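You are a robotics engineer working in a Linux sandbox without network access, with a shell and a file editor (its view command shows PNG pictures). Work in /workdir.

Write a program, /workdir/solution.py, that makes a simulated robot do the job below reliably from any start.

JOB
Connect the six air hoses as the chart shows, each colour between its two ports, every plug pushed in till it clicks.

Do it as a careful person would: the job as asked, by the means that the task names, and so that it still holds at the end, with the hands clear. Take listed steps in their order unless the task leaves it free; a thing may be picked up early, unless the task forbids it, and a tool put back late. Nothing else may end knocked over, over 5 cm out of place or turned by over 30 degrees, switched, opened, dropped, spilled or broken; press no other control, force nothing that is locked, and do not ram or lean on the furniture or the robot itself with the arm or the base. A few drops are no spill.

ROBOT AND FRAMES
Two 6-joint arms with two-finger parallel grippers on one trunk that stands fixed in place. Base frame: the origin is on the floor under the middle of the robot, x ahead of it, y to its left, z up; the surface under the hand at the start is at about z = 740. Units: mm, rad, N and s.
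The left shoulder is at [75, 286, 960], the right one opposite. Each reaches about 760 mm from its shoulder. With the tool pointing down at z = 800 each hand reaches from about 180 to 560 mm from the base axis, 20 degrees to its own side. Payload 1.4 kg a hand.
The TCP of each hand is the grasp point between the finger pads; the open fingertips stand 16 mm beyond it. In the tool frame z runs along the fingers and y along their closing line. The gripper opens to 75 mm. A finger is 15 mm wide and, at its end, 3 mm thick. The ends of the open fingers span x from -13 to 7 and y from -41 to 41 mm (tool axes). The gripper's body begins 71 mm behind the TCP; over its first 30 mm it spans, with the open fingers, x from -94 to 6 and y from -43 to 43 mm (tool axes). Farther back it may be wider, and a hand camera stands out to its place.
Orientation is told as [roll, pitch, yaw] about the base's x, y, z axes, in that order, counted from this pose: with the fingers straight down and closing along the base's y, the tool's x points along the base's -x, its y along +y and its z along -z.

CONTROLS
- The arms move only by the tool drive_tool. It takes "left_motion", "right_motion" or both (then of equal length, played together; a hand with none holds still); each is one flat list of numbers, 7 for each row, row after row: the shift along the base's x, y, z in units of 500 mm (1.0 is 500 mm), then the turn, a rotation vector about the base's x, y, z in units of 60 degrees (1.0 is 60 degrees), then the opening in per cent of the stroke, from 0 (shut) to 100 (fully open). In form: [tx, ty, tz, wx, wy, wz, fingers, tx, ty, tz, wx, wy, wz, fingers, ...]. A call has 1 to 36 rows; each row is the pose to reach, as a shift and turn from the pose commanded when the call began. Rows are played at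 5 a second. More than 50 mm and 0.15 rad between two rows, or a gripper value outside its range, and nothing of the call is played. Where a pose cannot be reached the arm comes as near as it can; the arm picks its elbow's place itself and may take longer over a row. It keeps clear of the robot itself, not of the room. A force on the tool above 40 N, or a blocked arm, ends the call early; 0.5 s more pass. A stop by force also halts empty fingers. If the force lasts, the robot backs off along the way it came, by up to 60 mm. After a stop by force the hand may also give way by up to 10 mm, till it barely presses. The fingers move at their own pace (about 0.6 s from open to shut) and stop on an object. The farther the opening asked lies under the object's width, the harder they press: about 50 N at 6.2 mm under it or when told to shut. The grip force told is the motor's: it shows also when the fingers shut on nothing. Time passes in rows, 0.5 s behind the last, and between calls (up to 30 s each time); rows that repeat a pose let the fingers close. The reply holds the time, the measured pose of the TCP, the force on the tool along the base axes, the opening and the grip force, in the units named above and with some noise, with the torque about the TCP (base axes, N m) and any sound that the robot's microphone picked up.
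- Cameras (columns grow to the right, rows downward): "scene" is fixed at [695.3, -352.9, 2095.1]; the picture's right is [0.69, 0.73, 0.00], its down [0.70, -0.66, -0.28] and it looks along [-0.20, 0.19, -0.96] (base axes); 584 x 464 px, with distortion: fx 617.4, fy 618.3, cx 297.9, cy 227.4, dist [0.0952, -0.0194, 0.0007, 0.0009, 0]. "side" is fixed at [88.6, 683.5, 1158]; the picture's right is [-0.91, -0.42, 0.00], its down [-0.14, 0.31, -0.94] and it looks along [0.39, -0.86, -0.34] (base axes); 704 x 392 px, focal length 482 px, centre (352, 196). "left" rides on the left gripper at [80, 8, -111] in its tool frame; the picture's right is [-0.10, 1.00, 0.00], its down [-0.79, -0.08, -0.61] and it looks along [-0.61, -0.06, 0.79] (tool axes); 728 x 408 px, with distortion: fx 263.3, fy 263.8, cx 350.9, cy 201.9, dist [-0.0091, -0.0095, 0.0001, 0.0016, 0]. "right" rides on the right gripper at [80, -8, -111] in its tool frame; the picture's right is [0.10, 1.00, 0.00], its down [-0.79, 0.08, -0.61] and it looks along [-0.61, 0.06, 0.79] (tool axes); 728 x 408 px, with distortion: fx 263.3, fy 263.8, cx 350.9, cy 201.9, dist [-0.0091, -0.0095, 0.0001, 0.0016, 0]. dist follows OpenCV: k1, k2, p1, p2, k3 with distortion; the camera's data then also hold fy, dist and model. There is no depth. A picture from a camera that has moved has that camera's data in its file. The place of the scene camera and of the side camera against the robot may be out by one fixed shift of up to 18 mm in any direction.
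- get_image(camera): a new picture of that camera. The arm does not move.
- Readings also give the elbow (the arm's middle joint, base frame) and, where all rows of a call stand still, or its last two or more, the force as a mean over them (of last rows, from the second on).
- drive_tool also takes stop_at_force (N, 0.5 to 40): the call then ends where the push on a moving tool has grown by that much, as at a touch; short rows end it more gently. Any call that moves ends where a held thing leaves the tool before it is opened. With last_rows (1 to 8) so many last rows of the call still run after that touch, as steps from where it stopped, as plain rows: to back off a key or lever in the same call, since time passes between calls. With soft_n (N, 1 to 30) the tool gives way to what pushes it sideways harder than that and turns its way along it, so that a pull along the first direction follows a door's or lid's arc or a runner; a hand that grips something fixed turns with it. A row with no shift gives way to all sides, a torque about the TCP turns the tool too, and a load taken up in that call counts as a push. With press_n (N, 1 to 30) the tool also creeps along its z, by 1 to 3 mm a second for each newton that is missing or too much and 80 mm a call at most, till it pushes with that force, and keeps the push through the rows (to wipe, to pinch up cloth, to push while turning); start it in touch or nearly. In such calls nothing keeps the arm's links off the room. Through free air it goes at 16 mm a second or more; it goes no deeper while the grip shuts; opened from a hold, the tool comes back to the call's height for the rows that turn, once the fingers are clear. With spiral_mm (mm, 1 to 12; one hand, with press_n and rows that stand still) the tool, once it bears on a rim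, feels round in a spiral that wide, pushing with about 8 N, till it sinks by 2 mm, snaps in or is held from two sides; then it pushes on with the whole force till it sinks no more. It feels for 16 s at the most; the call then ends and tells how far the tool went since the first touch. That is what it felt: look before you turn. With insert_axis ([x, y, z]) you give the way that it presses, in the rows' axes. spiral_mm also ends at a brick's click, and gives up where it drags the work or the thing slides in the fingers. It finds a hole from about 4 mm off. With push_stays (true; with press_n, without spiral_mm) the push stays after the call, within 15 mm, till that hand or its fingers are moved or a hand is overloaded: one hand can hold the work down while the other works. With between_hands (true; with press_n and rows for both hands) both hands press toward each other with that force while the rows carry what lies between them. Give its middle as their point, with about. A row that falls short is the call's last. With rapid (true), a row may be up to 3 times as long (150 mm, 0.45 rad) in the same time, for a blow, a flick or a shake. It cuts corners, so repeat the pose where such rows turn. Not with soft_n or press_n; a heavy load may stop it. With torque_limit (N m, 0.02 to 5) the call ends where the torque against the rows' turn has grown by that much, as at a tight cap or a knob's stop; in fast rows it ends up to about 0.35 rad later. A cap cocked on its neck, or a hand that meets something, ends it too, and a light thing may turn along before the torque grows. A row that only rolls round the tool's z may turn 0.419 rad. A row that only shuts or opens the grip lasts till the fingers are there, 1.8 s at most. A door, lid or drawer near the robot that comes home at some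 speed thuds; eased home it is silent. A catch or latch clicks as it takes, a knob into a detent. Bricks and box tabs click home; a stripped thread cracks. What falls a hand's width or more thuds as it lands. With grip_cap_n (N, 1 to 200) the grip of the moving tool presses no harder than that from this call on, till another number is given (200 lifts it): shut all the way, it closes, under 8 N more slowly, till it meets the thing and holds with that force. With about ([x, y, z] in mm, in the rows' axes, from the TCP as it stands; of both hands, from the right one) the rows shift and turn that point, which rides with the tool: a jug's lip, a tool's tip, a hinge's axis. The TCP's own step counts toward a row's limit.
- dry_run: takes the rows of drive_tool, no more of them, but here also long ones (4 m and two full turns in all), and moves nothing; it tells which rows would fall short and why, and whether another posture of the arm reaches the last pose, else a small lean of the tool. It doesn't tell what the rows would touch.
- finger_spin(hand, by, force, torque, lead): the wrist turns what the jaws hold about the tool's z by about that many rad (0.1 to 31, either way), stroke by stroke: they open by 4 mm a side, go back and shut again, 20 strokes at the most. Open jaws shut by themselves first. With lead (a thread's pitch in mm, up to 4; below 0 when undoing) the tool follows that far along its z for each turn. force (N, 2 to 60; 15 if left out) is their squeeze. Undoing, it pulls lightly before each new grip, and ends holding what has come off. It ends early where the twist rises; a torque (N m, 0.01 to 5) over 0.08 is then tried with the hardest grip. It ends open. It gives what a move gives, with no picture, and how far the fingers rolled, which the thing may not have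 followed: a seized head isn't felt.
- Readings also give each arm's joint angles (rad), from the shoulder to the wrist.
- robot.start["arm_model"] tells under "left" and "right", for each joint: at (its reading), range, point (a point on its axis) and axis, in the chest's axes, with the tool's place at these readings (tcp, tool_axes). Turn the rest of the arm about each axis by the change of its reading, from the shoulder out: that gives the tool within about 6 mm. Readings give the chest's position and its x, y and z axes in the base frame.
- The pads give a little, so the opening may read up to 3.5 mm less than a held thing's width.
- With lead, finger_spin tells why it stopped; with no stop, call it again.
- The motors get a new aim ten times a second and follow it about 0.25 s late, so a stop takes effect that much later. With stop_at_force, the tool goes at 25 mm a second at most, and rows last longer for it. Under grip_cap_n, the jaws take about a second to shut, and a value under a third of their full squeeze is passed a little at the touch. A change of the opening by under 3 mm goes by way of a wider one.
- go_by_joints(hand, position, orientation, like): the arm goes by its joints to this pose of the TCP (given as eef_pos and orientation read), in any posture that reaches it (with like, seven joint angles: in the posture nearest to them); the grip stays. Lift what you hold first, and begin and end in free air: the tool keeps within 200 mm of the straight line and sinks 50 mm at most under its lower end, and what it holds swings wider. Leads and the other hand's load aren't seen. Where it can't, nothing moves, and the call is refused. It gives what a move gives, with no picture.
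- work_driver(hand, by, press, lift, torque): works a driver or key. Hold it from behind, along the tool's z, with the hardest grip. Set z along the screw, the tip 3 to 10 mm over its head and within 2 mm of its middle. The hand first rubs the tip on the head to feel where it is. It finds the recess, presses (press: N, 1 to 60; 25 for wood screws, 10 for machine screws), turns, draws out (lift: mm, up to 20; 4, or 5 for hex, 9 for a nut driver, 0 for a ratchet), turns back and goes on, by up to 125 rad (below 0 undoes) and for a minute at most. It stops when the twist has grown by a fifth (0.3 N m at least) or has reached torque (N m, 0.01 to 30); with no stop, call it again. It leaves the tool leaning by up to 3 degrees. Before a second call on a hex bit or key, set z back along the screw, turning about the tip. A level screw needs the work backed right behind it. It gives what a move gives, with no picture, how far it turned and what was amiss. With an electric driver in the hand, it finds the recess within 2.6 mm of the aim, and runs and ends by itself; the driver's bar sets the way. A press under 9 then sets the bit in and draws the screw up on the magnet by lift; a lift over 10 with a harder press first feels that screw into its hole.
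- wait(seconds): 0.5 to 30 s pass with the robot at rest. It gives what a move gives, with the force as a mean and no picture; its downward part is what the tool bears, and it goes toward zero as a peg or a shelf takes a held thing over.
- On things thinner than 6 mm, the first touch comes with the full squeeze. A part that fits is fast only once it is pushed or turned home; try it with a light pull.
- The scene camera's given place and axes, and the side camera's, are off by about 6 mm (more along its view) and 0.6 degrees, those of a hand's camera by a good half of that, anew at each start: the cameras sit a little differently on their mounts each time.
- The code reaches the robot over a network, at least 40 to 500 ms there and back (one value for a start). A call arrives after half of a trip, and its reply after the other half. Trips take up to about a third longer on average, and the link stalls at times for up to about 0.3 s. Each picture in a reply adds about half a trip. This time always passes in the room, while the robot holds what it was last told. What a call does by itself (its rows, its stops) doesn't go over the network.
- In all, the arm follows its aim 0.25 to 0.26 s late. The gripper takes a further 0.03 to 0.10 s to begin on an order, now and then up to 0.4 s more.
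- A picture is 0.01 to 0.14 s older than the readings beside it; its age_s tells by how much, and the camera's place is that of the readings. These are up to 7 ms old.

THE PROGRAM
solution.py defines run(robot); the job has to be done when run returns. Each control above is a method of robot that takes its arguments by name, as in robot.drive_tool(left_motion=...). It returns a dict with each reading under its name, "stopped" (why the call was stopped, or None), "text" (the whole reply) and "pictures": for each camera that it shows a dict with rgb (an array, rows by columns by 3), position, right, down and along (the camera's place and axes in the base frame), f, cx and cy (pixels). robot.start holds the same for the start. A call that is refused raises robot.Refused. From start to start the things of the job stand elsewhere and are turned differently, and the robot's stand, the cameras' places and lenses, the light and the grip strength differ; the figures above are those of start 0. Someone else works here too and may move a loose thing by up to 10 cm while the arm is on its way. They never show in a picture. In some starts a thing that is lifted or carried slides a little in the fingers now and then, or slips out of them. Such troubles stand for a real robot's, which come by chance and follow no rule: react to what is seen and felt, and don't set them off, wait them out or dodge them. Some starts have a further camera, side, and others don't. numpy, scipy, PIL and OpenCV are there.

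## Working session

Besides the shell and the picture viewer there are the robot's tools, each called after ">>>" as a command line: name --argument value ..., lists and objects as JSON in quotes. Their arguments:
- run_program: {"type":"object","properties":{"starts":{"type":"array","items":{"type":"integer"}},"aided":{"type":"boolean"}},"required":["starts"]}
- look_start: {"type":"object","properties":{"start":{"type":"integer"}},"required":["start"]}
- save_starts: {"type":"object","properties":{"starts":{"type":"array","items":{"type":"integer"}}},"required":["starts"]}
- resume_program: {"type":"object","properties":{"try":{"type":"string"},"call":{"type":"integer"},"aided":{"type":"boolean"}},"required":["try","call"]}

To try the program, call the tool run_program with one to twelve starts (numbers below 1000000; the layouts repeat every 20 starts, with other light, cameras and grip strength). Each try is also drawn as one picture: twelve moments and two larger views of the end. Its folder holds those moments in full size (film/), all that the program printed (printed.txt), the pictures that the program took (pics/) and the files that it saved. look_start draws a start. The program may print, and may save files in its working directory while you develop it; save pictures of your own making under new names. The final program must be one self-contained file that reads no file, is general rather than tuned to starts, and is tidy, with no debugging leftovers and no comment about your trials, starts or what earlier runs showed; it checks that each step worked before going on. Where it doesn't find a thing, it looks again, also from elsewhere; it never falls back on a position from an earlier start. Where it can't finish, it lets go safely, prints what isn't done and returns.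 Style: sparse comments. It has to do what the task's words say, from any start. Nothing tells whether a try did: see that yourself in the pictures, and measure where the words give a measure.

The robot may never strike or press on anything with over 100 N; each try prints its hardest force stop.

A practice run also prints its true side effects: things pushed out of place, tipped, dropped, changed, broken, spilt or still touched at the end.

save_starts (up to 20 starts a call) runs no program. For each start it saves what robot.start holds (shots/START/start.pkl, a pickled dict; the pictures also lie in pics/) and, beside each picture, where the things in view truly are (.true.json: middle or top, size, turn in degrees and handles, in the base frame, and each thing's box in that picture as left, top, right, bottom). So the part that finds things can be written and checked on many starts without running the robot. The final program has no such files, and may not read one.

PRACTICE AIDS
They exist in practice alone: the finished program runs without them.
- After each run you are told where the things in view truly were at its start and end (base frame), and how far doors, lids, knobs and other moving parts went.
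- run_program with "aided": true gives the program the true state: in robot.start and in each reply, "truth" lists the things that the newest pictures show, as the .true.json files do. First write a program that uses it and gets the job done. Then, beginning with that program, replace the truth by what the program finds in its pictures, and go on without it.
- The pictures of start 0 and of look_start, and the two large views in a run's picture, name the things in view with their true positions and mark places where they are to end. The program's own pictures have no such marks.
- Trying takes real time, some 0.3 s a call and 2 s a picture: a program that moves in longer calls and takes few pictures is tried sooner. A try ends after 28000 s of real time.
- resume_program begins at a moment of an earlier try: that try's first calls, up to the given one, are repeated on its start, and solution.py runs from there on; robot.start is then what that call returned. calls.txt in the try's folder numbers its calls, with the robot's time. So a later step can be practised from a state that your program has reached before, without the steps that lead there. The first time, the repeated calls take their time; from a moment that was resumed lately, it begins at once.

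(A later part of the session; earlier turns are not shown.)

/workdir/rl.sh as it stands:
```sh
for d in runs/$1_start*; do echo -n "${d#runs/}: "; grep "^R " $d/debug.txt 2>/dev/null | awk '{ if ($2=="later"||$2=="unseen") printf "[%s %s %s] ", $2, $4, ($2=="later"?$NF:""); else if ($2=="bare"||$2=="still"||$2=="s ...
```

```bash
cd /workdir && cat src/f_job.py dbg.py
```

```text
HELD, NOSE_BIAS = 12.4, np.array([.6, 0, -1.1])


def twin_of(line):
    return next((other for other in CHART if other[0] == line[0] and other != line), None)


class Job:
    def __init__(self, robot):
        self.rack = Rack()
        self.hands = [Hand(robot, side, self.rack) for side in ('left', 'right')]
        self.hand = None
        self.order = CHART
        self.places = {line: (PORTS[line[1]] + PORTS[line[2]]) / 2 for line in CHART}
        self.troubles = {line: 0 for line in CHART}
        self.moves = {line: 0 for line in CHART}
        self.before = {colour: [] for colour in COLOURS}
        self.missed = []

    def park(self, hand):
        p, R = hand.read()
        aims = [(p + [-30, 0, 890 - p[2]], R)] if p[2] < 880 else []
        hand.drive(aims + [(np.array([330, 350. * hand.sign, 1000]), attitude(0))], step=48)

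    def use(self, hand):
        if self.hand not in (None, hand):
            self.park(self.hand)
        self.hand = hand
        return hand

    def by_side(self, y):
        """The hands, the nearer to this place first; the working hand is favoured."""
        y = y - self.hands[0].error[1]
        return sorted(self.hands, key=lambda hand: -hand.sign * y - 45 * (hand is self.hand))

    def prepare(self, hand):
        """Finds the rack with this hand's camera, and the fingertips in its picture."""
        self.use(hand)
        for x, y, z, pitch in ((380, 120, 900, 18), (350, 40, 910, 20), (380, 200, 900, 18), (400, 80, 930, 10)):
            hand.drive([(np.array([x, y * hand.sign, z], float), attitude(pitch))], opening=0)
            if hand.look().placed:
                break
        else:
            return False
        views = []
        for x, y, z in ((-150, 330, 150), (-110, 400, 140), (-190, 250, 160), (-170, 150, 170), (-140, 380, 190)):
            hand.fly((np.array([x, y * hand.sign, z], float), attitude(0)), opening=STROKE)
            views.append(hand.look())
            hand.grip(35)
            views.append(hand.look())
            if hand.gauge_fingers(views):
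                break
        print(' fingers', len(views), hand.mount, hand.told_mount)  # dbg
        return True

    def survey(self, y, x=-180.):
        """Pictures from four sides of a place; ports that they show bare count as free again."""
        TAG[0] = 'survey'  # dbg
        y = np.clip(y, -290, 290)
        hand = self.use(self.by_side(y)[0])
        side = 1 if hand.pose()[0][1] > y else -1
        views = []
        for ahead, aside, z in ((50, 85, 160), (-48, 60, 175), (-48, -85, 175), (50, -60, 160)):
            hand.fly((np.array([x + ahead, y + aside * side, z]), attitude(0)), opening=0, step=48)
            views.append(hand.look())
        for line in CHART:
            for port in self.rack.filled & set(line[1:]):
                if (self.rack.bareness(views, port) or 0) > .43:
                    print('R bare', port)  # dbg
                    self.rack.filled.remove(port)
                    self.places[line] = PORTS[port]
        return [view for view in views if view.placed] or views

    def inspect(self):
        """Looks at all ports; after a pop that left none bare, the plug that stands out most is done again."""
        filled, popped = set(self.rack.filled), any(hand.popped for hand in self.hands)
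        views = [view for y in (190, -190) for view in self.survey(y)]
        if popped and filled and filled == self.rack.filled:
            fits = {port: fit_plug([view for view in views if abs(view.p[1] - PORTS[port]) < 230], seated(port).colour,
                                   seated(port).pose, [4, .7, .7, .04, .03]) for port in filled}
            port = min(fits, key=lambda port: fits[port].p[0])
            print(' depths', {port: fit.p[0].round(1) for port, fit in fits.items()})  # dbg
            if fits[port].p[0] < -19:
                print('R stands out', port)  # dbg
                self.rack.filled.remove(port)
        for hand in self.hands:
            hand.popped = False

    def locate_hoses(self, views):
        """Notes where each hose lies, and the order in which they get least in each other's way."""
        scene = Scene(views, [])
        plugs = {}
        for colour in COLOURS:
            lines = [line for line in CHART if line[0] == colour]
            found = sorted([plug for plug in scene.plugs if plug.colour == colour][:2 * len(lines)], key=lambda p: -p.p[1])
            if len(found) >= 2 * len(lines) - 1:
                plugs[lines[-1]], plugs[lines[0]] = found[-2:], found[:2]
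        ways = {line: np.vstack([[plug.p, *scene.way(plug)[:40, :3]] for plug in plugs[line]]) for line in plugs}
        costs = {line: [] for line in CHART}
        for line in plugs:
            self.places[line] = np.mean([plug.p[1] for plug in plugs[line]])
            for plug in plugs[line]:
                poses = np.array([plug.pose, landing(plug, self.ports(line, False)[int(scene.is_left(plug))])])
                costs[line].append({other: (hindrance(poses, other).sum(),
                                            nearness(poses, ways[other], 16).max(1) @ [5, 3] if other in ways else 0)
                                    for other in CHART if other != line})
        self.order = min(permutations(CHART), key=lambda order: sum(
            min((sum(option[other][other in order[k:]] for other in option) for option in costs[line]), default=0)
            for k, line in enumerate(order)))
        print(' places', list(self.places.values()), [line[1] for line in self.order])  # dbg

    def ports(self, line, filled):
        return sorted((port for port in line[1:] if (port in self.rack.filled) == filled), key=PORTS.get) if line else []

    def options(self, scene, line):
        """The loose plugs in the scene that may go to a port of this line, each with its port."""
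        free, twin = self.ports(line, False), twin_of(line)
        loose, twin_free = [plug for plug in scene.plugs if plug.colour == line[0]], self.ports(twin, False)
        print(' loose', [np.r_[plug.pose, plug.score] for plug in loose])  # dbg
        if len(free) == 1:
            doubt, plug = scene.mate(self.ports(line, True)[0], self.before[line[0]] if twin_free else [])
            print(' mate', doubt, plug and plug.pose, plug and plug.score)  # dbg
            if doubt < (.6 if twin_free else .8) + .025 * self.troubles[line]:
                return [(plug, free[0])]
            return [(plug, free[0]) for plug in loose[:1] if not twin_free]
        if len(twin_free) == 1:
            doubt, taken = scene.mate(self.ports(twin, True)[0], [])
            loose = [plug for plug in loose if plug is not taken and (
                doubt < .6 or any(scene.link(plug, other)[0] < .4 for other in loose if other is not plug))]
        elif twin_free:
            loose = [plug for plug in loose
                     if abs(plug.p[1] - self.places[line]) < abs(plug.p[1] - self.places[twin]) + 30]
        return [(plug, free[int(scene.is_left(plug))]) for plug in loose if free]

    def seek(self, line):
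        """Looks where the hose was last, then from elsewhere; gives the scene and the options in it."""
        y = self.places[line]
        for y, x in ((y, -180), (y + 45, -160), (y - 45, -200), (240, -180), (0, -180), (-240, -180)):
            scene = Scene(self.survey(y, x), self.rack.filled, [line[0]])
            options = self.options(scene, line)
            if options:
                return scene, options
        return None, []

    def hand_for(self, grasp, port, connect):
        """A hand that reaches the grasp and, if it is to connect, the port."""
        for hand in self.by_side((grasp.p[1] + 2 * PORTS[port]) / 3):
            if hand.reaches(grasp.p, grasp.R) and (
                    not connect or hand.reaches(np.array([-24., PORTS[port], 55]), attitude(grasp.pitch), spare=14)):
                return hand

    def cheapest(self, grasps, port, connect, extra):
        """The best of the grasps that a hand reaches, as cost, grasp and hand."""
        costs = [grasp.cost + extra + 6 * sum(np.linalg.norm(grasp.p - place) < 12 for place in self.missed) for grasp in grasps]
        for k in np.argsort(costs):
            hand = self.hand_for(grasps[k], port, connect)
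            if hand:
                g = grasps[k]; print(' plan', port, connect, hand.side, 'part', g.part.pose, 'score %.2f cost %.1f met %.1f hit %.1f in %.1f' % (g.part.score, costs[k], g.met, g.hit, g.way_in), g.along, g.pitch, g.roll, g.opening, g.aside, g.turned, 'entry', g.entry)  # dbg
                return costs[k], grasps[k], hand
        return np.inf, None, None

    def aim_again(self, hand, grasp, spread):
        """Looks, and moves the grasp to where its plug now shows; False if it doesn't show."""
        view, part = hand.look(), grasp.part
        if not part.score:
            return True
        plug = fit_plug([view], part.colour, part.pose, [spread, spread, .8, .04 * spread, .03], .8)
        print(' refit', plug.pose, '%.2f' % plug.score)  # dbg
        if plug.score > .42:
            grasp.put_on(plug)
        return plug.score > .3

    def pick(self, hand, grasp):
        """Comes down shut, slides over the part so that hanging hoses go aside, opens and grips."""
        TAG[0] = 'pick'  # dbg
        above = grasp.p + grasp.entry
        hand.fly((above + [-10, 0, 100], grasp.R), (above + 57 * EZ, grasp.R), opening=0)
        if not self.aim_again(hand, grasp, 2):
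            return False
        if not hand.steer(grasp.p + grasp.entry + RISE * EZ, grasp.R, step=12):
            return False
        if grasp.entry.any() and not hand.steer(grasp.p + RISE * EZ, grasp.R):
            return False
        hand.grip(grasp.opening)
        self.aim_again(hand, grasp, 2.5 if grasp.entry.any() else 1.2)
        if np.linalg.norm((hand.pose()[0] - grasp.p)[:2]) > 2.5:
            hand.steer(grasp.p + RISE * EZ, grasp.R)
        print(' beside', hand.pose()[0] - grasp.p)  # dbg
        if np.linalg.norm((hand.pose()[0] - grasp.p)[:2]) > 5 or not hand.steer(grasp.p, grasp.R):
            return False
        short = hand.pose()[0] - grasp.p
        print(' short', short, hand.force)  # dbg
        if np.linalg.norm(short) > 6:
            return False
        if short[2] > 1 and hand.force[2] < 10:
            hand.shift(-min(short[2], 3) * EZ)
        if not hand.grip(0 if grasp.part.score else 2):
            hand.grip(hand.opening)
        hand.look()  # dbg
        print(' width', hand.width)  # dbg
        return abs(hand.width - HELD) < 1 if grasp.part.score else 3.2 < hand.width < 8

    def lifted(self, hand, grasp):
        """The way out from under other hoses and up."""
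        p, R = hand.pose()
        p = p + grasp.exit + 4 * EZ
        return [(p, R), (np.r_[p[:2], 85], R)]

    def insert(self, hand, grasp, port):
        """Carries the held plug to the port and pushes it in till it snaps."""
        TAG[0] = 'insert ' + port  # dbg
        p, R = hand.pose()
        nose = R.T @ (grasp.part.at(NOSE) - p) * [1, 0, 1] + NOSE_BIAS
        print(' nose', nose)  # dbg
        R, hole = attitude(grasp.pitch), np.array([0, PORTS[port], HOLE_Z])

        def at(x, y=0., z=0.):
            return hole + [x, y, z] - R @ nose, R

        def nose_at():
            p, axes = hand.pose()
            return p + axes @ nose - hole

        def pressing(aim, depth, force):
            return hand.loaded((aim[0] + depth * EX, aim[1]), force * EX, nose)

        if not hand.go(*self.lifted(hand, grasp), at(-35, 0, 28), at(-24), at(-15), step=25):
            return False
        hand.snapped = False
        tries, depths = [(0, 0), (0, 2.2), (0, -2.2), (2.2, 0), (-2.2, 0), (0, 5.5)], {}
        while tries:
            y, z = tries.pop(0)
            hand.look()
            if abs(hand.width - HELD) > 1.2 or np.linalg.norm(nose_at()[1:]) > 12:
                return False
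            hand.steer(*at(-8, y, z), step=4)
            hand.steer(*at(-3, y, z), step=3)
            hand.look()
            print(' nose at', nose_at())  # dbg
            if np.linalg.norm(nose_at()[1:] - [y, z]) > 4:
                return False
            aim = hand.steered(*at(0, y, z))
            hand.drive([pressing(aim, 2, 1), pressing(aim, 8, 10)], step=4)
            depths[y, z] = nose_at()[0]
            in_hole = min(6.6, min(depths.values()) + 3.8)
            entered = depths[y, z] > in_hole
            print(' entered', nose_at())  # dbg
            for force in (23, 28, 33) * int(entered):
                if hand.snapped or nose_at()[0] > 22 or not hand.drive([pressing(aim, 12, force)], step=5):
                    break
                print(' pushed', nose_at(), force, hand.snapped)  # dbg
            if hand.snapped:
                hand.drive([pressing(aim, 12, 0)], step=15)
                return True
            hand.go(at(0, y, z), at(-20, y, z), at(-14), step=12)
            if entered:
                break
            if max(depths.values()) > in_hole:
                tries.insert(0, max(depths, key=depths.get))
        return False

    def lay_down(self, hand, scene, plug, grasp, port, line):
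        """Lays the plug, held by the grasp, at a clear spot before its port, as far as its hose lets it go."""
        TAG[0] = 'lay'  # dbg
        way = self.lifted(hand, grasp)
        p, R = way[0][0] * [1, 1, 0] + 22 * EZ, way[0][1]
        anchors = [seated(name).at(-TAIL) for name in self.ports(line, True)]
        behind = np.linalg.norm(grasp.part.p - plug.p)
        leash = HOSE - 60 - behind
        for spot in scene.spots(plug, port, behind)[:400]:
            pose = grasp.laying(plug, spot)
            if (abs(turn_of(pose[1] @ R.T)[2]) < 2.4 and all(np.linalg.norm(pose[0] - anchor) < leash for anchor in anchors)
                    and not intrusion(pose[0] + HULLS[24] @ pose[1].T, self.rack.filled) and hand.reaches(*pose)):
                p, R = pose
                print(' spot', spot)  # dbg
                break
        if hand.go(*way, (np.r_[p[:2], 85], R), (p + 12 * EZ, R), step=25, stop_at_force=14):
            hand.steer(p, R)
        else:
            self.lower(hand)

    def lower(self, hand):
        p, R = hand.pose()
        hand.go((np.r_[min(p[0], -80), p[1:]], R), (np.r_[min(p[0], -80), p[1], min(p[2], 30)], R), stop_at_force=10)

    def let_go(self, hand, opening):
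        """Opens, draws back, and shuts on the air to make sure that nothing came along."""
        for opening in (opening, 55, STROKE):
            hand.grip(opening)
            p, R = hand.pose()
            hand.go((p - 45 * R[:, 2], R), (np.r_[min(p[0] - 40, -90), p[1], 140], R), step=30)
            hand.grip(0)
            if hand.width < 1.5:
                return
            print('R still held', hand.width)  # dbg
            self.lower(hand)
        hand.grip(STROKE)

    def plan(self, scene, options, line):
        """The cheapest next step, as cost, grasp, hand, plug, port and whether it connects or only moves the plug."""
        crowded = len(self.ports(twin_of(line), False)) == 2 and abs(self.places[line] - self.places[twin_of(line)]) < 220
        plans = []
        for connect in (True, False):
            for plug, port in options:
                bias = abs(plug.p[1] - PORTS[port]) / 120 - 4 * plug.score - 4 * (crowded and port == line[2])
                if not self.ports(line, True):
                    bias += scene.hindered(landing(plug, port))
                grasps, extra = ((scene.plug_grasps(plug, port), max(0, .45 - plug.score) * 60) if connect else
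                                 (scene.holds(plug, port), 6 + 3 * self.moves[line]))
                plans.append((bias, *self.cheapest(grasps, port, connect, extra), plug, port, connect))
            if min(plan[1] for plan in plans) < 7:
                break
        return min(plans, key=lambda plan: plan[0] + plan[1])[1:]

    def advance(self, line):
        """Tries to connect one more plug of the line's hose, or to lay it clear for that."""
        scene, options = self.seek(line)
        if not options:
            print('R unseen', line)  # dbg
            return False
        cost, grasp, hand, plug, port, connect = self.plan(scene, options, line)
        if not hand or cost > 6 and not self.ports(line, True) and not self.troubles[line]:
            print('R later', line, 'cost %.1f' % cost)  # dbg
            return False
        self.before[line[0]] = scene.plugs
        grasp.exit = scene.way_out(plug, grasp)
        print(' exit', grasp.exit)  # dbg
        place, on_plug, opening = grasp.p, grasp.part is plug, 23
        held = self.pick(self.use(hand), grasp)
        if held and connect and self.insert(hand, grasp, port):
            self.rack.filled.add(port)
            self.places[line] = (3 * PORTS[port] + sum(PORTS[name] for name in line[1:])) / 5
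        else:
            self.missed.append(place)
            if held and hand.width > 3.2:
                if connect:
                    grasp.exit = -35 * EX
                self.lay_down(hand, scene, grasp.part if on_plug else plug, grasp, port, line)
                self.places[line] = (hand.pose()[0][1] + self.places[line]) / 2
                self.moves[line] += not connect
                opening = 42
        self.let_go(hand, opening)
        print('R', port, hand.side[0], 'cost %.1f' % cost, 'connect' if connect else 'move', '' if held else 'MISSED', 'in' if port in self.rack.filled else 'FAILED' if connect else '', 't=%.0f' % hand.reply['clock'], 'POP' * hand.popped)  # dbg
        return port in self.rack.filled

    def work(self):
        for hand in self.hands[::-1]:
            self.park(hand)
        views = []
        for hand in self.hands[::-1]:
            if not self.prepare(hand):
                return
            views += self.survey(170 * hand.sign)
        self.locate_hoses(views)
        inspected = False
        for _ in range(80):
            lines = [line for line in self.order if self.ports(line, False) and self.troubles[line] < 14]
            if not lines and inspected:
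                break
            inspected = not lines or any(hand.popped for hand in self.hands)
            if inspected:
                self.inspect()
                continue
            line = min(lines, key=lambda line: self.troubles[line] - 4.5 * len(self.ports(line, True)))
            self.troubles[line] += not self.advance(line)


def run(robot):
    job = Job(robot)
    job.work()
    job.park(job.hand)
    for colour, *ports in CHART:
        for port in ports:
            if port not in job.rack.filled:
                print('Not done: no %s plug is in port %s.' % (colour, port))


import pickle, time
LOG = []; DR = []
_out = open('debug.txt', 'w')
_print = print
def print(*a):
    _print(*a, file=_out, flush=True)
    if not str(a[0]).startswith((' ', 'R')): _print(*a)
np.set_printoptions(precision=2, suppress=True, linewidth=200)
def rpy(R): return np.degrees(Rotation.from_matrix(R @ DOWN).as_euler('xyz'))
_look, _drive = Hand.look, Hand.drive
_log = open('log.pkl', 'wb')
def keep(d): pickle.dump(d, _log); _log.flush(); LOG.append(0)
def look(self, *a, **k):
    t = time.process_time()
    v = _look(self, *a, **k)
    keep(dict(n=len(LOG), side=self.side, rgb=cv2.imencode('.png', v.rgb.astype(np.uint8))[1], view={k: x for k, x in v.__dict__.items() if k not in ('rgb', 'maps', 'free')}, mount=self.mount.copy(),
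                    reply={k: x for k, x in self.reply.items() if k not in ('pictures', 'arm_model')}, filled=set(self.rack.filled), error=self.error.copy(), tag=TAG[0], truth=TRUTH[0]))
    print('  look', len(LOG) - 1, 'call', CALLS[0], self.side, 'marks', None if v.marks is None else len(v.marks[0]), 'tcp', v.tcp, rpy(v.axes), 'slack', self.error[18:21], self.error[21:] * 57.3, 'cpu %.1f' % (time.process_time() - t))
    return v
def drive(self, aims, *a, **k):
    ok = _drive(self, aims, *a, **k)
    r = self.reply; p, R = self.pose()
    extra = [l for l in r['text'].split('\n') if not l.startswith(('left_', 'right_', 'chest', 'clock', 'left joints', 'right joints', 'stop'))]
    print('  drive call', CALLS[0], 't=%.1f' % r['clock'], self.side, 'at', p, rpy(R), 'lag', self.lag()[:3], self.lag()[3:] * 57.3, 'F', self.force, 'w', self.width, r[self.side + '_finger_force'], k or '', (r['stopped'] or '')[:90], extra or '')
    return ok
Hand.look, Hand.drive = look, drive
TAG = ['']; CALLS = [0]; TRUTH = [None]
class Spy:
    def __init__(s, r): s._r = r
    def __getattr__(s, n):
        f = getattr(s._r, n)
        if n not in ('drive_tool', 'get_image', 'wait', 'dry_run', 'go_by_joints'): return f
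        def g(**k):
            out = f(**k); CALLS[0] += 1
            if out.get('truth'): TRUTH[0] = out['truth']
            if out.get('clock', 0) > 1600: raise SystemError('dev time cap')
            return out
        return g
_run = run
def run(robot):
    try:
        _run(Spy(robot))
    finally:
        import resource; print(' rss', resource.getrusage(0).ru_maxrss // 1024, 'cpu', time.process_time())
```

```bash
cd /workdir && bash rl.sh 012; grep -n '^R\| plan\| depths' runs/012_start40/debug.txt | cut -c1-230
```

```text
012_start40: SHUT:0.0 D:0.0 OPEN:1.1 C:1.6 [later 'B', 7.5] [later 'A', 6.2] AIR:0.0 P:0.3 V:0.0 FEED:0.4 IN:7.2 [bare P] mv-B:61.1?@458 P:0.5POP [bare P] mv-B:55.0?@584 P:0.3POP [bare P] P:0.5!POP@733 P:4.2 B:7.3!@838 B:0.3!@876 B:2.0 mv-OUT:6.0@966 OUT:0.9 mv-A:12.3@1046 mv-A:17.0@1091 A:4.7?@1118 A:19.6 
012_start41: OPEN:4.2 C:0.4 OUT:0.0 A:0.0 IN:0.0 B:0.2 P:0.0 AIR:6.6 D:0.4 mv-SHUT:11.7@469 SHUT:3.3?@494 SHUT:6.5?@518 SHUT:9.6 V:-0.0 FEED:0.0 
012_start42: SHUT:0.0 D:0.0 C:0.0 OPEN:0.2 IN:0.0 B:0.0 P:0.5 AIR:0.1 V:0.0 FEED:0.9 A:0.1 mv-OUT:9.4@448 mv-OUT:11.2@478 OUT:7.7 
012_start45: OUT:0.0 A:0.0 B:0.0 IN:0.0 C:0.0 OPEN:0.0 P:0.3 AIR:0.9 D:0.0 mv-SHUT:14.7?@367 SHUT:3.0 V:0.0 FEED:4.0 
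012_start50: OUT:0.0!@71 IN:0.0 B:0.0 C:0.0 OPEN:0.0 AIR:0.0 P:2.6 [later 'D', 12.7] V:0.6 FEED:2.5 OUT:1.7 A:7.8 [still 4.7] [still 4.7] [still 4.3] mv-D:10.4@624 SHUT:4.0 D:0.7 
012_start53: SHUT:0.3 D:0.0 [later 'C', 9.0] IN:0.0 B:5.1 A:0.1 OUT:0.0 P:0.0 AIR:1.2 FEED:0.0 V:4.7 mv-OPEN:12.1@585 C:1.0 OPEN:6.3 
012_start55: SHUT:0.0 D:0.0 FEED:0.0 V:4.7 OPEN:1.8 C:6.6 IN:0.0 B:11.8?@347 mv-B:11.5@388 B:0.0 OUT:0.0 A:1.6 P:0.5 AIR:0.0 
012_start56: IN:0.0 B:0.3 SHUT:-0.0 mv-D:8.9@245 D:0.2 OPEN:0.1 C:0.9 OUT:0.0 A:7.8!@437 A:2.5 P:-0.0 AIR:0.2 V:0.1 FEED:1.7 
012_start58: OUT:0.1 A:0.0 B:0.0 IN:0.0 C:0.0 OPEN:0.0 P:0.1 AIR:0.3 SHUT:0.9 D:4.2?@476 mv-D:12.0@520 D:1.2 V:0.9 FEED:0.8 
012_start59: C:0.3 OPEN:0.2 SHUT:0.0 D:1.5 IN:0.0 B:0.0 V:0.0 FEED:5.3 OUT:0.8 A:0.0 P:0.0 AIR:2.1 
45: plan SHUT True right part [-146.25 -185.51    7.      0.23    0.  ] score 0.77 cost 0.0 met 0.0 hit 0.0 in 0.0 -10 28.0 0 24 0 False entry [0. 0. 0.]
46: plan D True right part [-155.04 -132.07    7.      0.2     0.  ] score 0.76 cost 0.3 met 0.3 hit 0.0 in 0.0 -10 28.0 0 24 0 False entry [0. 0. 0.]
76:R SHUT r cost 0.0 connect  in t=80 
87: plan D True right part [-34.58 -57.33   7.     0.28   0.  ] score 0.70 cost 0.0 met 0.0 hit 0.0 in 0.0 -10 28.0 0 24 0 False entry [0. 0. 0.]
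117:R D r cost 0.0 connect  in t=115 
127: plan OPEN True right part [-115.41  -54.33    7.     -0.52    0.  ] score 0.79 cost 1.1 met 0.5 hit 0.0 in 0.6 -10 28.0 0 24 0 False entry [2.99 5.2  0.  ]
128: plan C True right part [-84.45  -6.78   7.    -0.62   0.  ] score 0.78 cost 0.0 met 0.0 hit 0.0 in 0.0 -10 28.0 0 24 0 False entry [0. 0. 0.]
167:R OPEN r cost 1.1 connect  in t=161 
178: plan C True right part [-62.03 -10.67   7.     0.69   0.  ] score 0.67 cost 1.6 met 1.6 hit 0.0 in 0.0 -10 28.0 0 24 0 False entry [0. 0. 0.]
208:R C r cost 1.6 connect  in t=197 
220: plan IN True right part [-94.22  80.65   7.     0.95   0.  ] score 0.62 cost 7.5 met 2.6 hit 0.4 in -0.0 -13 28.0 14 21 -3 False entry [0. 0. 0.]
221: plan IN True right part [-113.01   86.65    8.67    1.78   -0.07] score 0.61 cost 12.3 met 8.8 hit 0.0 in 1.3 -13 28.0 -14 21 3 False entry [-2.48 11.74  0.  ]
222: plan IN False left part [-124.7    27.97    7.      1.09    0.  ] score 0.00 cost 8.6 met 0.2 hit 0.0 in -0.0 -7 12 0 21 0 True entry [0. 0. 0.]
223: plan IN False left part [-129.23   21.1     8.24    1.05    0.  ] score 0.00 cost 9.0 met 0.3 hit 0.0 in -0.0 -7 12 0 21 0 True entry [0. 0. 0.]
224:R later ('black', 'B', 'IN') cost 7.5
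236: plan A True right part [-105.11  -38.31   40.41    0.94    0.22] score 0.67 cost 26.8 met 25.3 hit 0.0 in 1.1 -10 28.0 0 18 0 False entry [ 9.7  -7.06  0.  ]
237: plan OUT False right part [-202.67   12.57    9.79    1.21    0.01] score 0.89 cost 6.2 met 0.2 hit 0.0 in 0.0 -10 12 0 21 0 False entry [0. 0. 0.]
238: plan A False right part [-181.98 -142.18   12.47    1.05    0.  ] score 0.00 cost 20.8 met 9.2 hit 0.0 in 0.4 -7 28.0 0 21 0 False entry [0. 0. 0.]
239:R later ('blue', 'A', 'OUT') cost 6.2
250: plan AIR True left part [-114.17  320.67    7.     -0.21    0.  ] score 0.80 cost 0.0 met 0.0 hit 0.0 in 0.0 -10 28.0 0 24 0 False entry [0. 0. 0.]
251: plan P True left part [-130.77  252.53    7.     -0.24    0.  ] score 0.80 cost 0.0 met 0.0 hit 0.0 in 0.0 -10 28.0 0 24 0 False entry [0. 0. 0.]
281:R AIR l cost 0.0 connect  in t=254 
292: plan P True left part [-59.8  188.36   7.    -0.48   0.  ] score 0.75 cost 0.3 met 0.0 hit 0.0 in 0.0 -13 28.0 0 24 0 False entry [0. 0. 0.]
323:R P l cost 0.3 connect  in t=289 
334: plan FEED True right part [-175.49 -297.59    8.45   -1.53   -0.01] score 0.85 cost 0.0 met 0.0 hit 0.0 in 0.0 -10 28.0 0 24 0 False entry [0. 0. 0.]
335: plan V True right part [-102.86 -290.27    8.31   -1.49   -0.08] score 0.78 cost 0.0 met 0.0 hit 0.0 in 0.0 -10 28.0 0 24 0 False entry [0. 0. 0.]
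366:R V r cost 0.0 connect  in t=330 
377: plan FEED True right part [-115.28 -271.62    7.     -1.01    0.  ] score 0.88 cost 0.4 met 0.1 hit 0.0 in 0.2 -10 28.0 0 24 0 False entry [0. 0. 0.]
408:R FEED r cost 0.4 connect  in t=366 
420: plan IN True right part [-95.36  81.94   7.     1.06   0.  ] score 0.65 cost 7.2 met 2.6 hit 0.4 in -0.0 -10 28.0 14 21 -3 False entry [0. 0. 0.]
421: plan IN True right part [-114.09   90.46    7.      1.71    0.  ] score 0.64 cost 18.1 met 12.0 hit 0.4 in 1.6 -10 28.0 -14 21 3 False entry [-1.67 11.88  0.  ]
422: plan IN False right part [-128.99   19.61    8.8     1.16    0.  ] score 0.00 cost 9.1 met 0.5 hit 0.0 in -0.0 -7 12 0 21 0 False entry [0. 0. 0.]
423: plan IN False left part [-126.9    23.14    7.      1.12    0.  ] score 0.00 cost 9.2 met 0.6 hit 0.0 in 0.0 -7 12 0 21 0 True entry [0. 0. 0.]
469:R IN r cost 7.2 connect  in t=421 
494:R bare P
497: plan B True right part [-6.57 47.39 10.1   8.15 -0.07] score 0.32 cost 299.8 met 0.0 hit 32.0 in 66.0 -13 28.0 -14 21 -3 False entry [-7.48  4.    0.  ]
498: plan B False right part [-20.97 -15.46  25.2    1.22   0.  ] score 0.00 cost 61.1 met 0.5 hit 6.5 in 2.6 -7 28.0 0 21 0 False entry [0. 0. 0.]
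511:R B r cost 61.1 move MISSED  t=458 
524: plan P True right part [-12.77  90.52  43.78   6.26  -0.01] score 0.67 cost 0.5 met 0.2 hit 0.0 in 0.0 -13 28.0 0 24 0 False entry [0. 0. 0.]
598:R P r cost 0.5 connect  in t=538 POP
618: depths {'P': np.float64(-13.9), 'SHUT': np.float64(-14.8), 'OPEN': np.float64(-14.4), 'AIR': np.float64(-13.2), 'IN': np.float64(-13.7), 'C': np.float64(-15.9), 'V': np.float64(-14.2), 'D': np.float64(-15.1), 'FEED': np.float
630:R bare P
633: plan B True right part [-4.19 92.06  8.44  7.79  0.04] score 0.28 cost 155.1 met 44.8 hit 13.5 in 2.4 -13 34 -14 21 3 False entry [-25.09 -16.45   0.  ]
634: plan B False right part [-25.84 -13.2   28.8    1.05   0.  ] score 0.00 cost 55.0 met 1.1 hit 3.9 in 4.6 -7 28.0 0 21 0 False entry [-4.39 16.39  0.  ]
648:R B r cost 55.0 move MISSED  t=584 
661: plan P True right part [-12.66  91.04  43.89   6.24   0.02] score 0.70 cost 0.3 met 0.3 hit 0.0 in 0.0 -10 28.0 0 24 0 False entry [0. 0. 0.]
703:R P r cost 0.3 connect  in t=630 POP
723:R bare P
736: plan P True right part [-13.98  90.66  43.57   6.23  -0.03] score 0.68 cost 0.5 met 0.3 hit 0.0 in 0.2 -10 28.0 0 24 0 False entry [0. 0. 0.]
809:R P r cost 0.5 connect  FAILED t=733 POP
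829: depths {'SHUT': np.float64(-15.6), 'OPEN': np.float64(-14.1), 'AIR': np.float64(-12.9), 'C': np.float64(-15.7), 'V': np.float64(-14.5), 'D': np.float64(-15.1), 'IN': np.float64(-12.9), 'FEED': np.float64(-13.4)}
843: plan P True left part [-102.66  147.06    7.     -0.82    0.  ] score 0.72 cost 4.2 met 2.4 hit 0.0 in 1.6 -13 28.0 0 24 0 False entry [  3.76 -12.88   0.  ]
877:R P l cost 4.2 connect  in t=794 
891: plan B True right part [-39.31 113.92   6.95   0.61  -0.1 ] score 0.64 cost 7.3 met 3.2 hit 0.2 in 0.6 -13 34 -14 24 0 False entry [-3.45  4.91  0.  ]
892: plan B False right part [-78.74  81.95  14.52   0.65   0.  ] score 0.00 cost 9.3 met 0.0 hit 0.0 in 0.0 -7 28.0 0 21 0 False entry [0. 0. 0.]
920:R B r cost 7.3 connect  FAILED t=838 
933: plan B True right part [-72.01  71.06  48.62  -0.74   0.22] score 0.69 cost 0.3 met 0.3 hit 0.0 in 0.0 -10 28.0 0 24 0 False entry [0. 0. 0.]
959:R B r cost 0.3 connect  FAILED t=876 
971: plan B True right part [-54.82  64.18  45.19  -0.52  -0.  ] score 0.63 cost 2.0 met 0.0 hit 0.0 in 0.0 -10 28.0 14 21 -3 False entry [0. 0. 0.]
1010:R B r cost 2.0 connect  in t=922 
1022: plan A True right part [-113.68  -29.61   19.15    1.24   -0.02] score 0.76 cost 10.0 met 8.5 hit 0.0 in 0.7 -10 28.0 0 21 3 False entry [0. 0. 0.]
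1023: plan OUT False right part [-200.18    6.12   10.14    1.43   -0.03] score 0.87 cost 6.0 met 0.0 hit 0.0 in 0.0 -10 12 0 21 0 False entry [0. 0. 0.]
1024: plan A False left part [-113.68  -29.61   19.15    1.24   -0.02] score 0.76 cost 10.7 met 3.5 hit 0.0 in 0.7 -10 28.0 0 21 0 True entry [0. 0. 0.]
1046:R OUT r cost 6.0 move   t=966 
1057: plan OUT True left part [-170.78  217.12    9.15    0.06   -0.03] score 0.85 cost 0.0 met 0.0 hit 0.0 in 0.0 -10 28.0 0 24 0 False entry [0. 0. 0.]
1058: plan OUT True left part [-177.12   91.3     9.01   -0.16   -0.06] score 0.85 cost 0.9 met 0.4 hit 0.0 in 0.6 -10 28.0 0 24 0 False entry [-5.92  0.96  0.  ]
1089:R OUT l cost 0.9 connect  in t=1005 
1100: plan A True left part [-20.27 274.9    7.    -0.33   0.  ] score 0.64 cost 26.7 met 11.4 hit 1.9 in 0.8 -10 28.0 14 18 0 False entry [-1.94 -5.68  0.  ]
1101: plan A False left part [-85.73 300.57   7.    -0.26   0.  ] score 0.00 cost 12.3 met 0.1 hit 0.0 in 0.0 -7 28.0 0 21 0 False entry [0. 0. 0.]
1120:R A l cost 12.3 move   t=1046 
1134: plan A True left part [-144.34  146.18   14.95   -1.85   -0.41] score 0.83 cost 19.1 met 17.2 hit 0.0 in 0.9 -10 34 0 18 0 False entry [0. 0. 0.]
1135: plan A False left part [-130.81  182.91   26.95   -1.99    0.  ] score 0.00 cost 17.0 met 0.1 hit 0.0 in 0.2 -7 28.0 0 21 0 False entry [0. 0. 0.]
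1155:R A l cost 17.0 move   t=1091 
1168: plan A True left part [-136.6    76.25   11.71   -1.38   -0.36] score 0.78 cost 4.7 met 3.7 hit 0.0 in 0.1 -10 28.0 0 21 -3 False entry [0. 0. 0.]
1187:R A l cost 4.7 connect MISSED FAILED t=1118 
1201: plan A True left part [-141.24  149.32   14.11   -1.88   -0.36] score 0.77 cost 19.6 met 15.6 hit 0.0 in 1.5 -13 34 -14 18 0 False entry [-9.39 -9.58  0.  ]
1202: plan A False left part [-119.7   204.78   28.73   -1.92    0.  ] score 0.00 cost 21.4 met 0.1 hit 0.0 in -0.0 -7 12 0 21 0 False entry [0. 0. 0.]
1241:R A l cost 19.6 connect  in t=1170 
```

```bash
cd /workdir && cat fl.py sv.py ends.py; ls runs/012_start40 | head -30; ls runs/012_start40/film
```

```text
import sys,re
# print the log of one attempt: run, end time of the attempt
run=sys.argv[1]; L=open(f'runs/{run}/debug.txt').read().split('\n')
for t in sys.argv[2].split(','):
    e=[i for i,l in enumerate(L) if l.startswith('R ') and 't=%s '%t in l+' '][0]
    s=max([i for i in range(e) if L[i].startswith('R ')]+[0])
    full=len(sys.argv)>3
    for l in L[s+1:e+1]:
        if full or not l.startswith('  '): print(l[:230])
        elif 'stopped' in l or 'heard' in l or 'left the' in l: print('   ',l[2:30],l[l.index(' w '):][:200])
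    print('   looks',[int(m[1]) for l in L[s+1:e] for m in [re.match(r'  look (\d+)',l)] if m])
from dev import *
run=sys.argv[1]; V=load(run)
sel=sys.argv[2]
if sel=='s': idx=[i for i,v in enumerate(V) if v.log['tag']=='survey' and V[i-1].log['tag']!='survey']+[len(V)-3,len(V)-2]
else: idx=[int(a) for a in sel.split(',')]
idx=idx[int(sys.argv[3]):int(sys.argv[4])] if len(sys.argv)>4 else idx
ims=[]
for i in idx:
    v=V[i]; im=up(v); im=np.clip(im*165/np.percentile(im,85),0,255).astype(np.uint8)[70:, 104:624].copy()
    cv2.putText(im,'%d t=%.0f %s'%(i,v.log['reply']['clock'],v.log['tag']),(4,14),0,.5,(0,255,0),1); ims.append(im)
save('a',tile(ims,3))
from dev import *
ims=[]
for run in sys.argv[1:]:
    V=load(run)
    for i in (-7,-2) :
        v=V[i]; im=up(v); im=np.clip(im*165/np.percentile(im,85),0,255).astype(np.uint8)[80:330, 164:564].copy()
        cv2.putText(im,run,(4,244),0,.5,(0,255,0),1); ims.append(im)
save('a',tile(ims,4))
calls.txt
debug.txt
film
film.png
log.pkl
pics
printed.txt
solution.py
00_0s.png
01_45s.png
02_97s.png
03_139s.png
04_193s.png
05_298s.png
06_412s.png
07_629s.png
08_736s.png
09_863s.png
10_1066s.png
11_1187s.png
```

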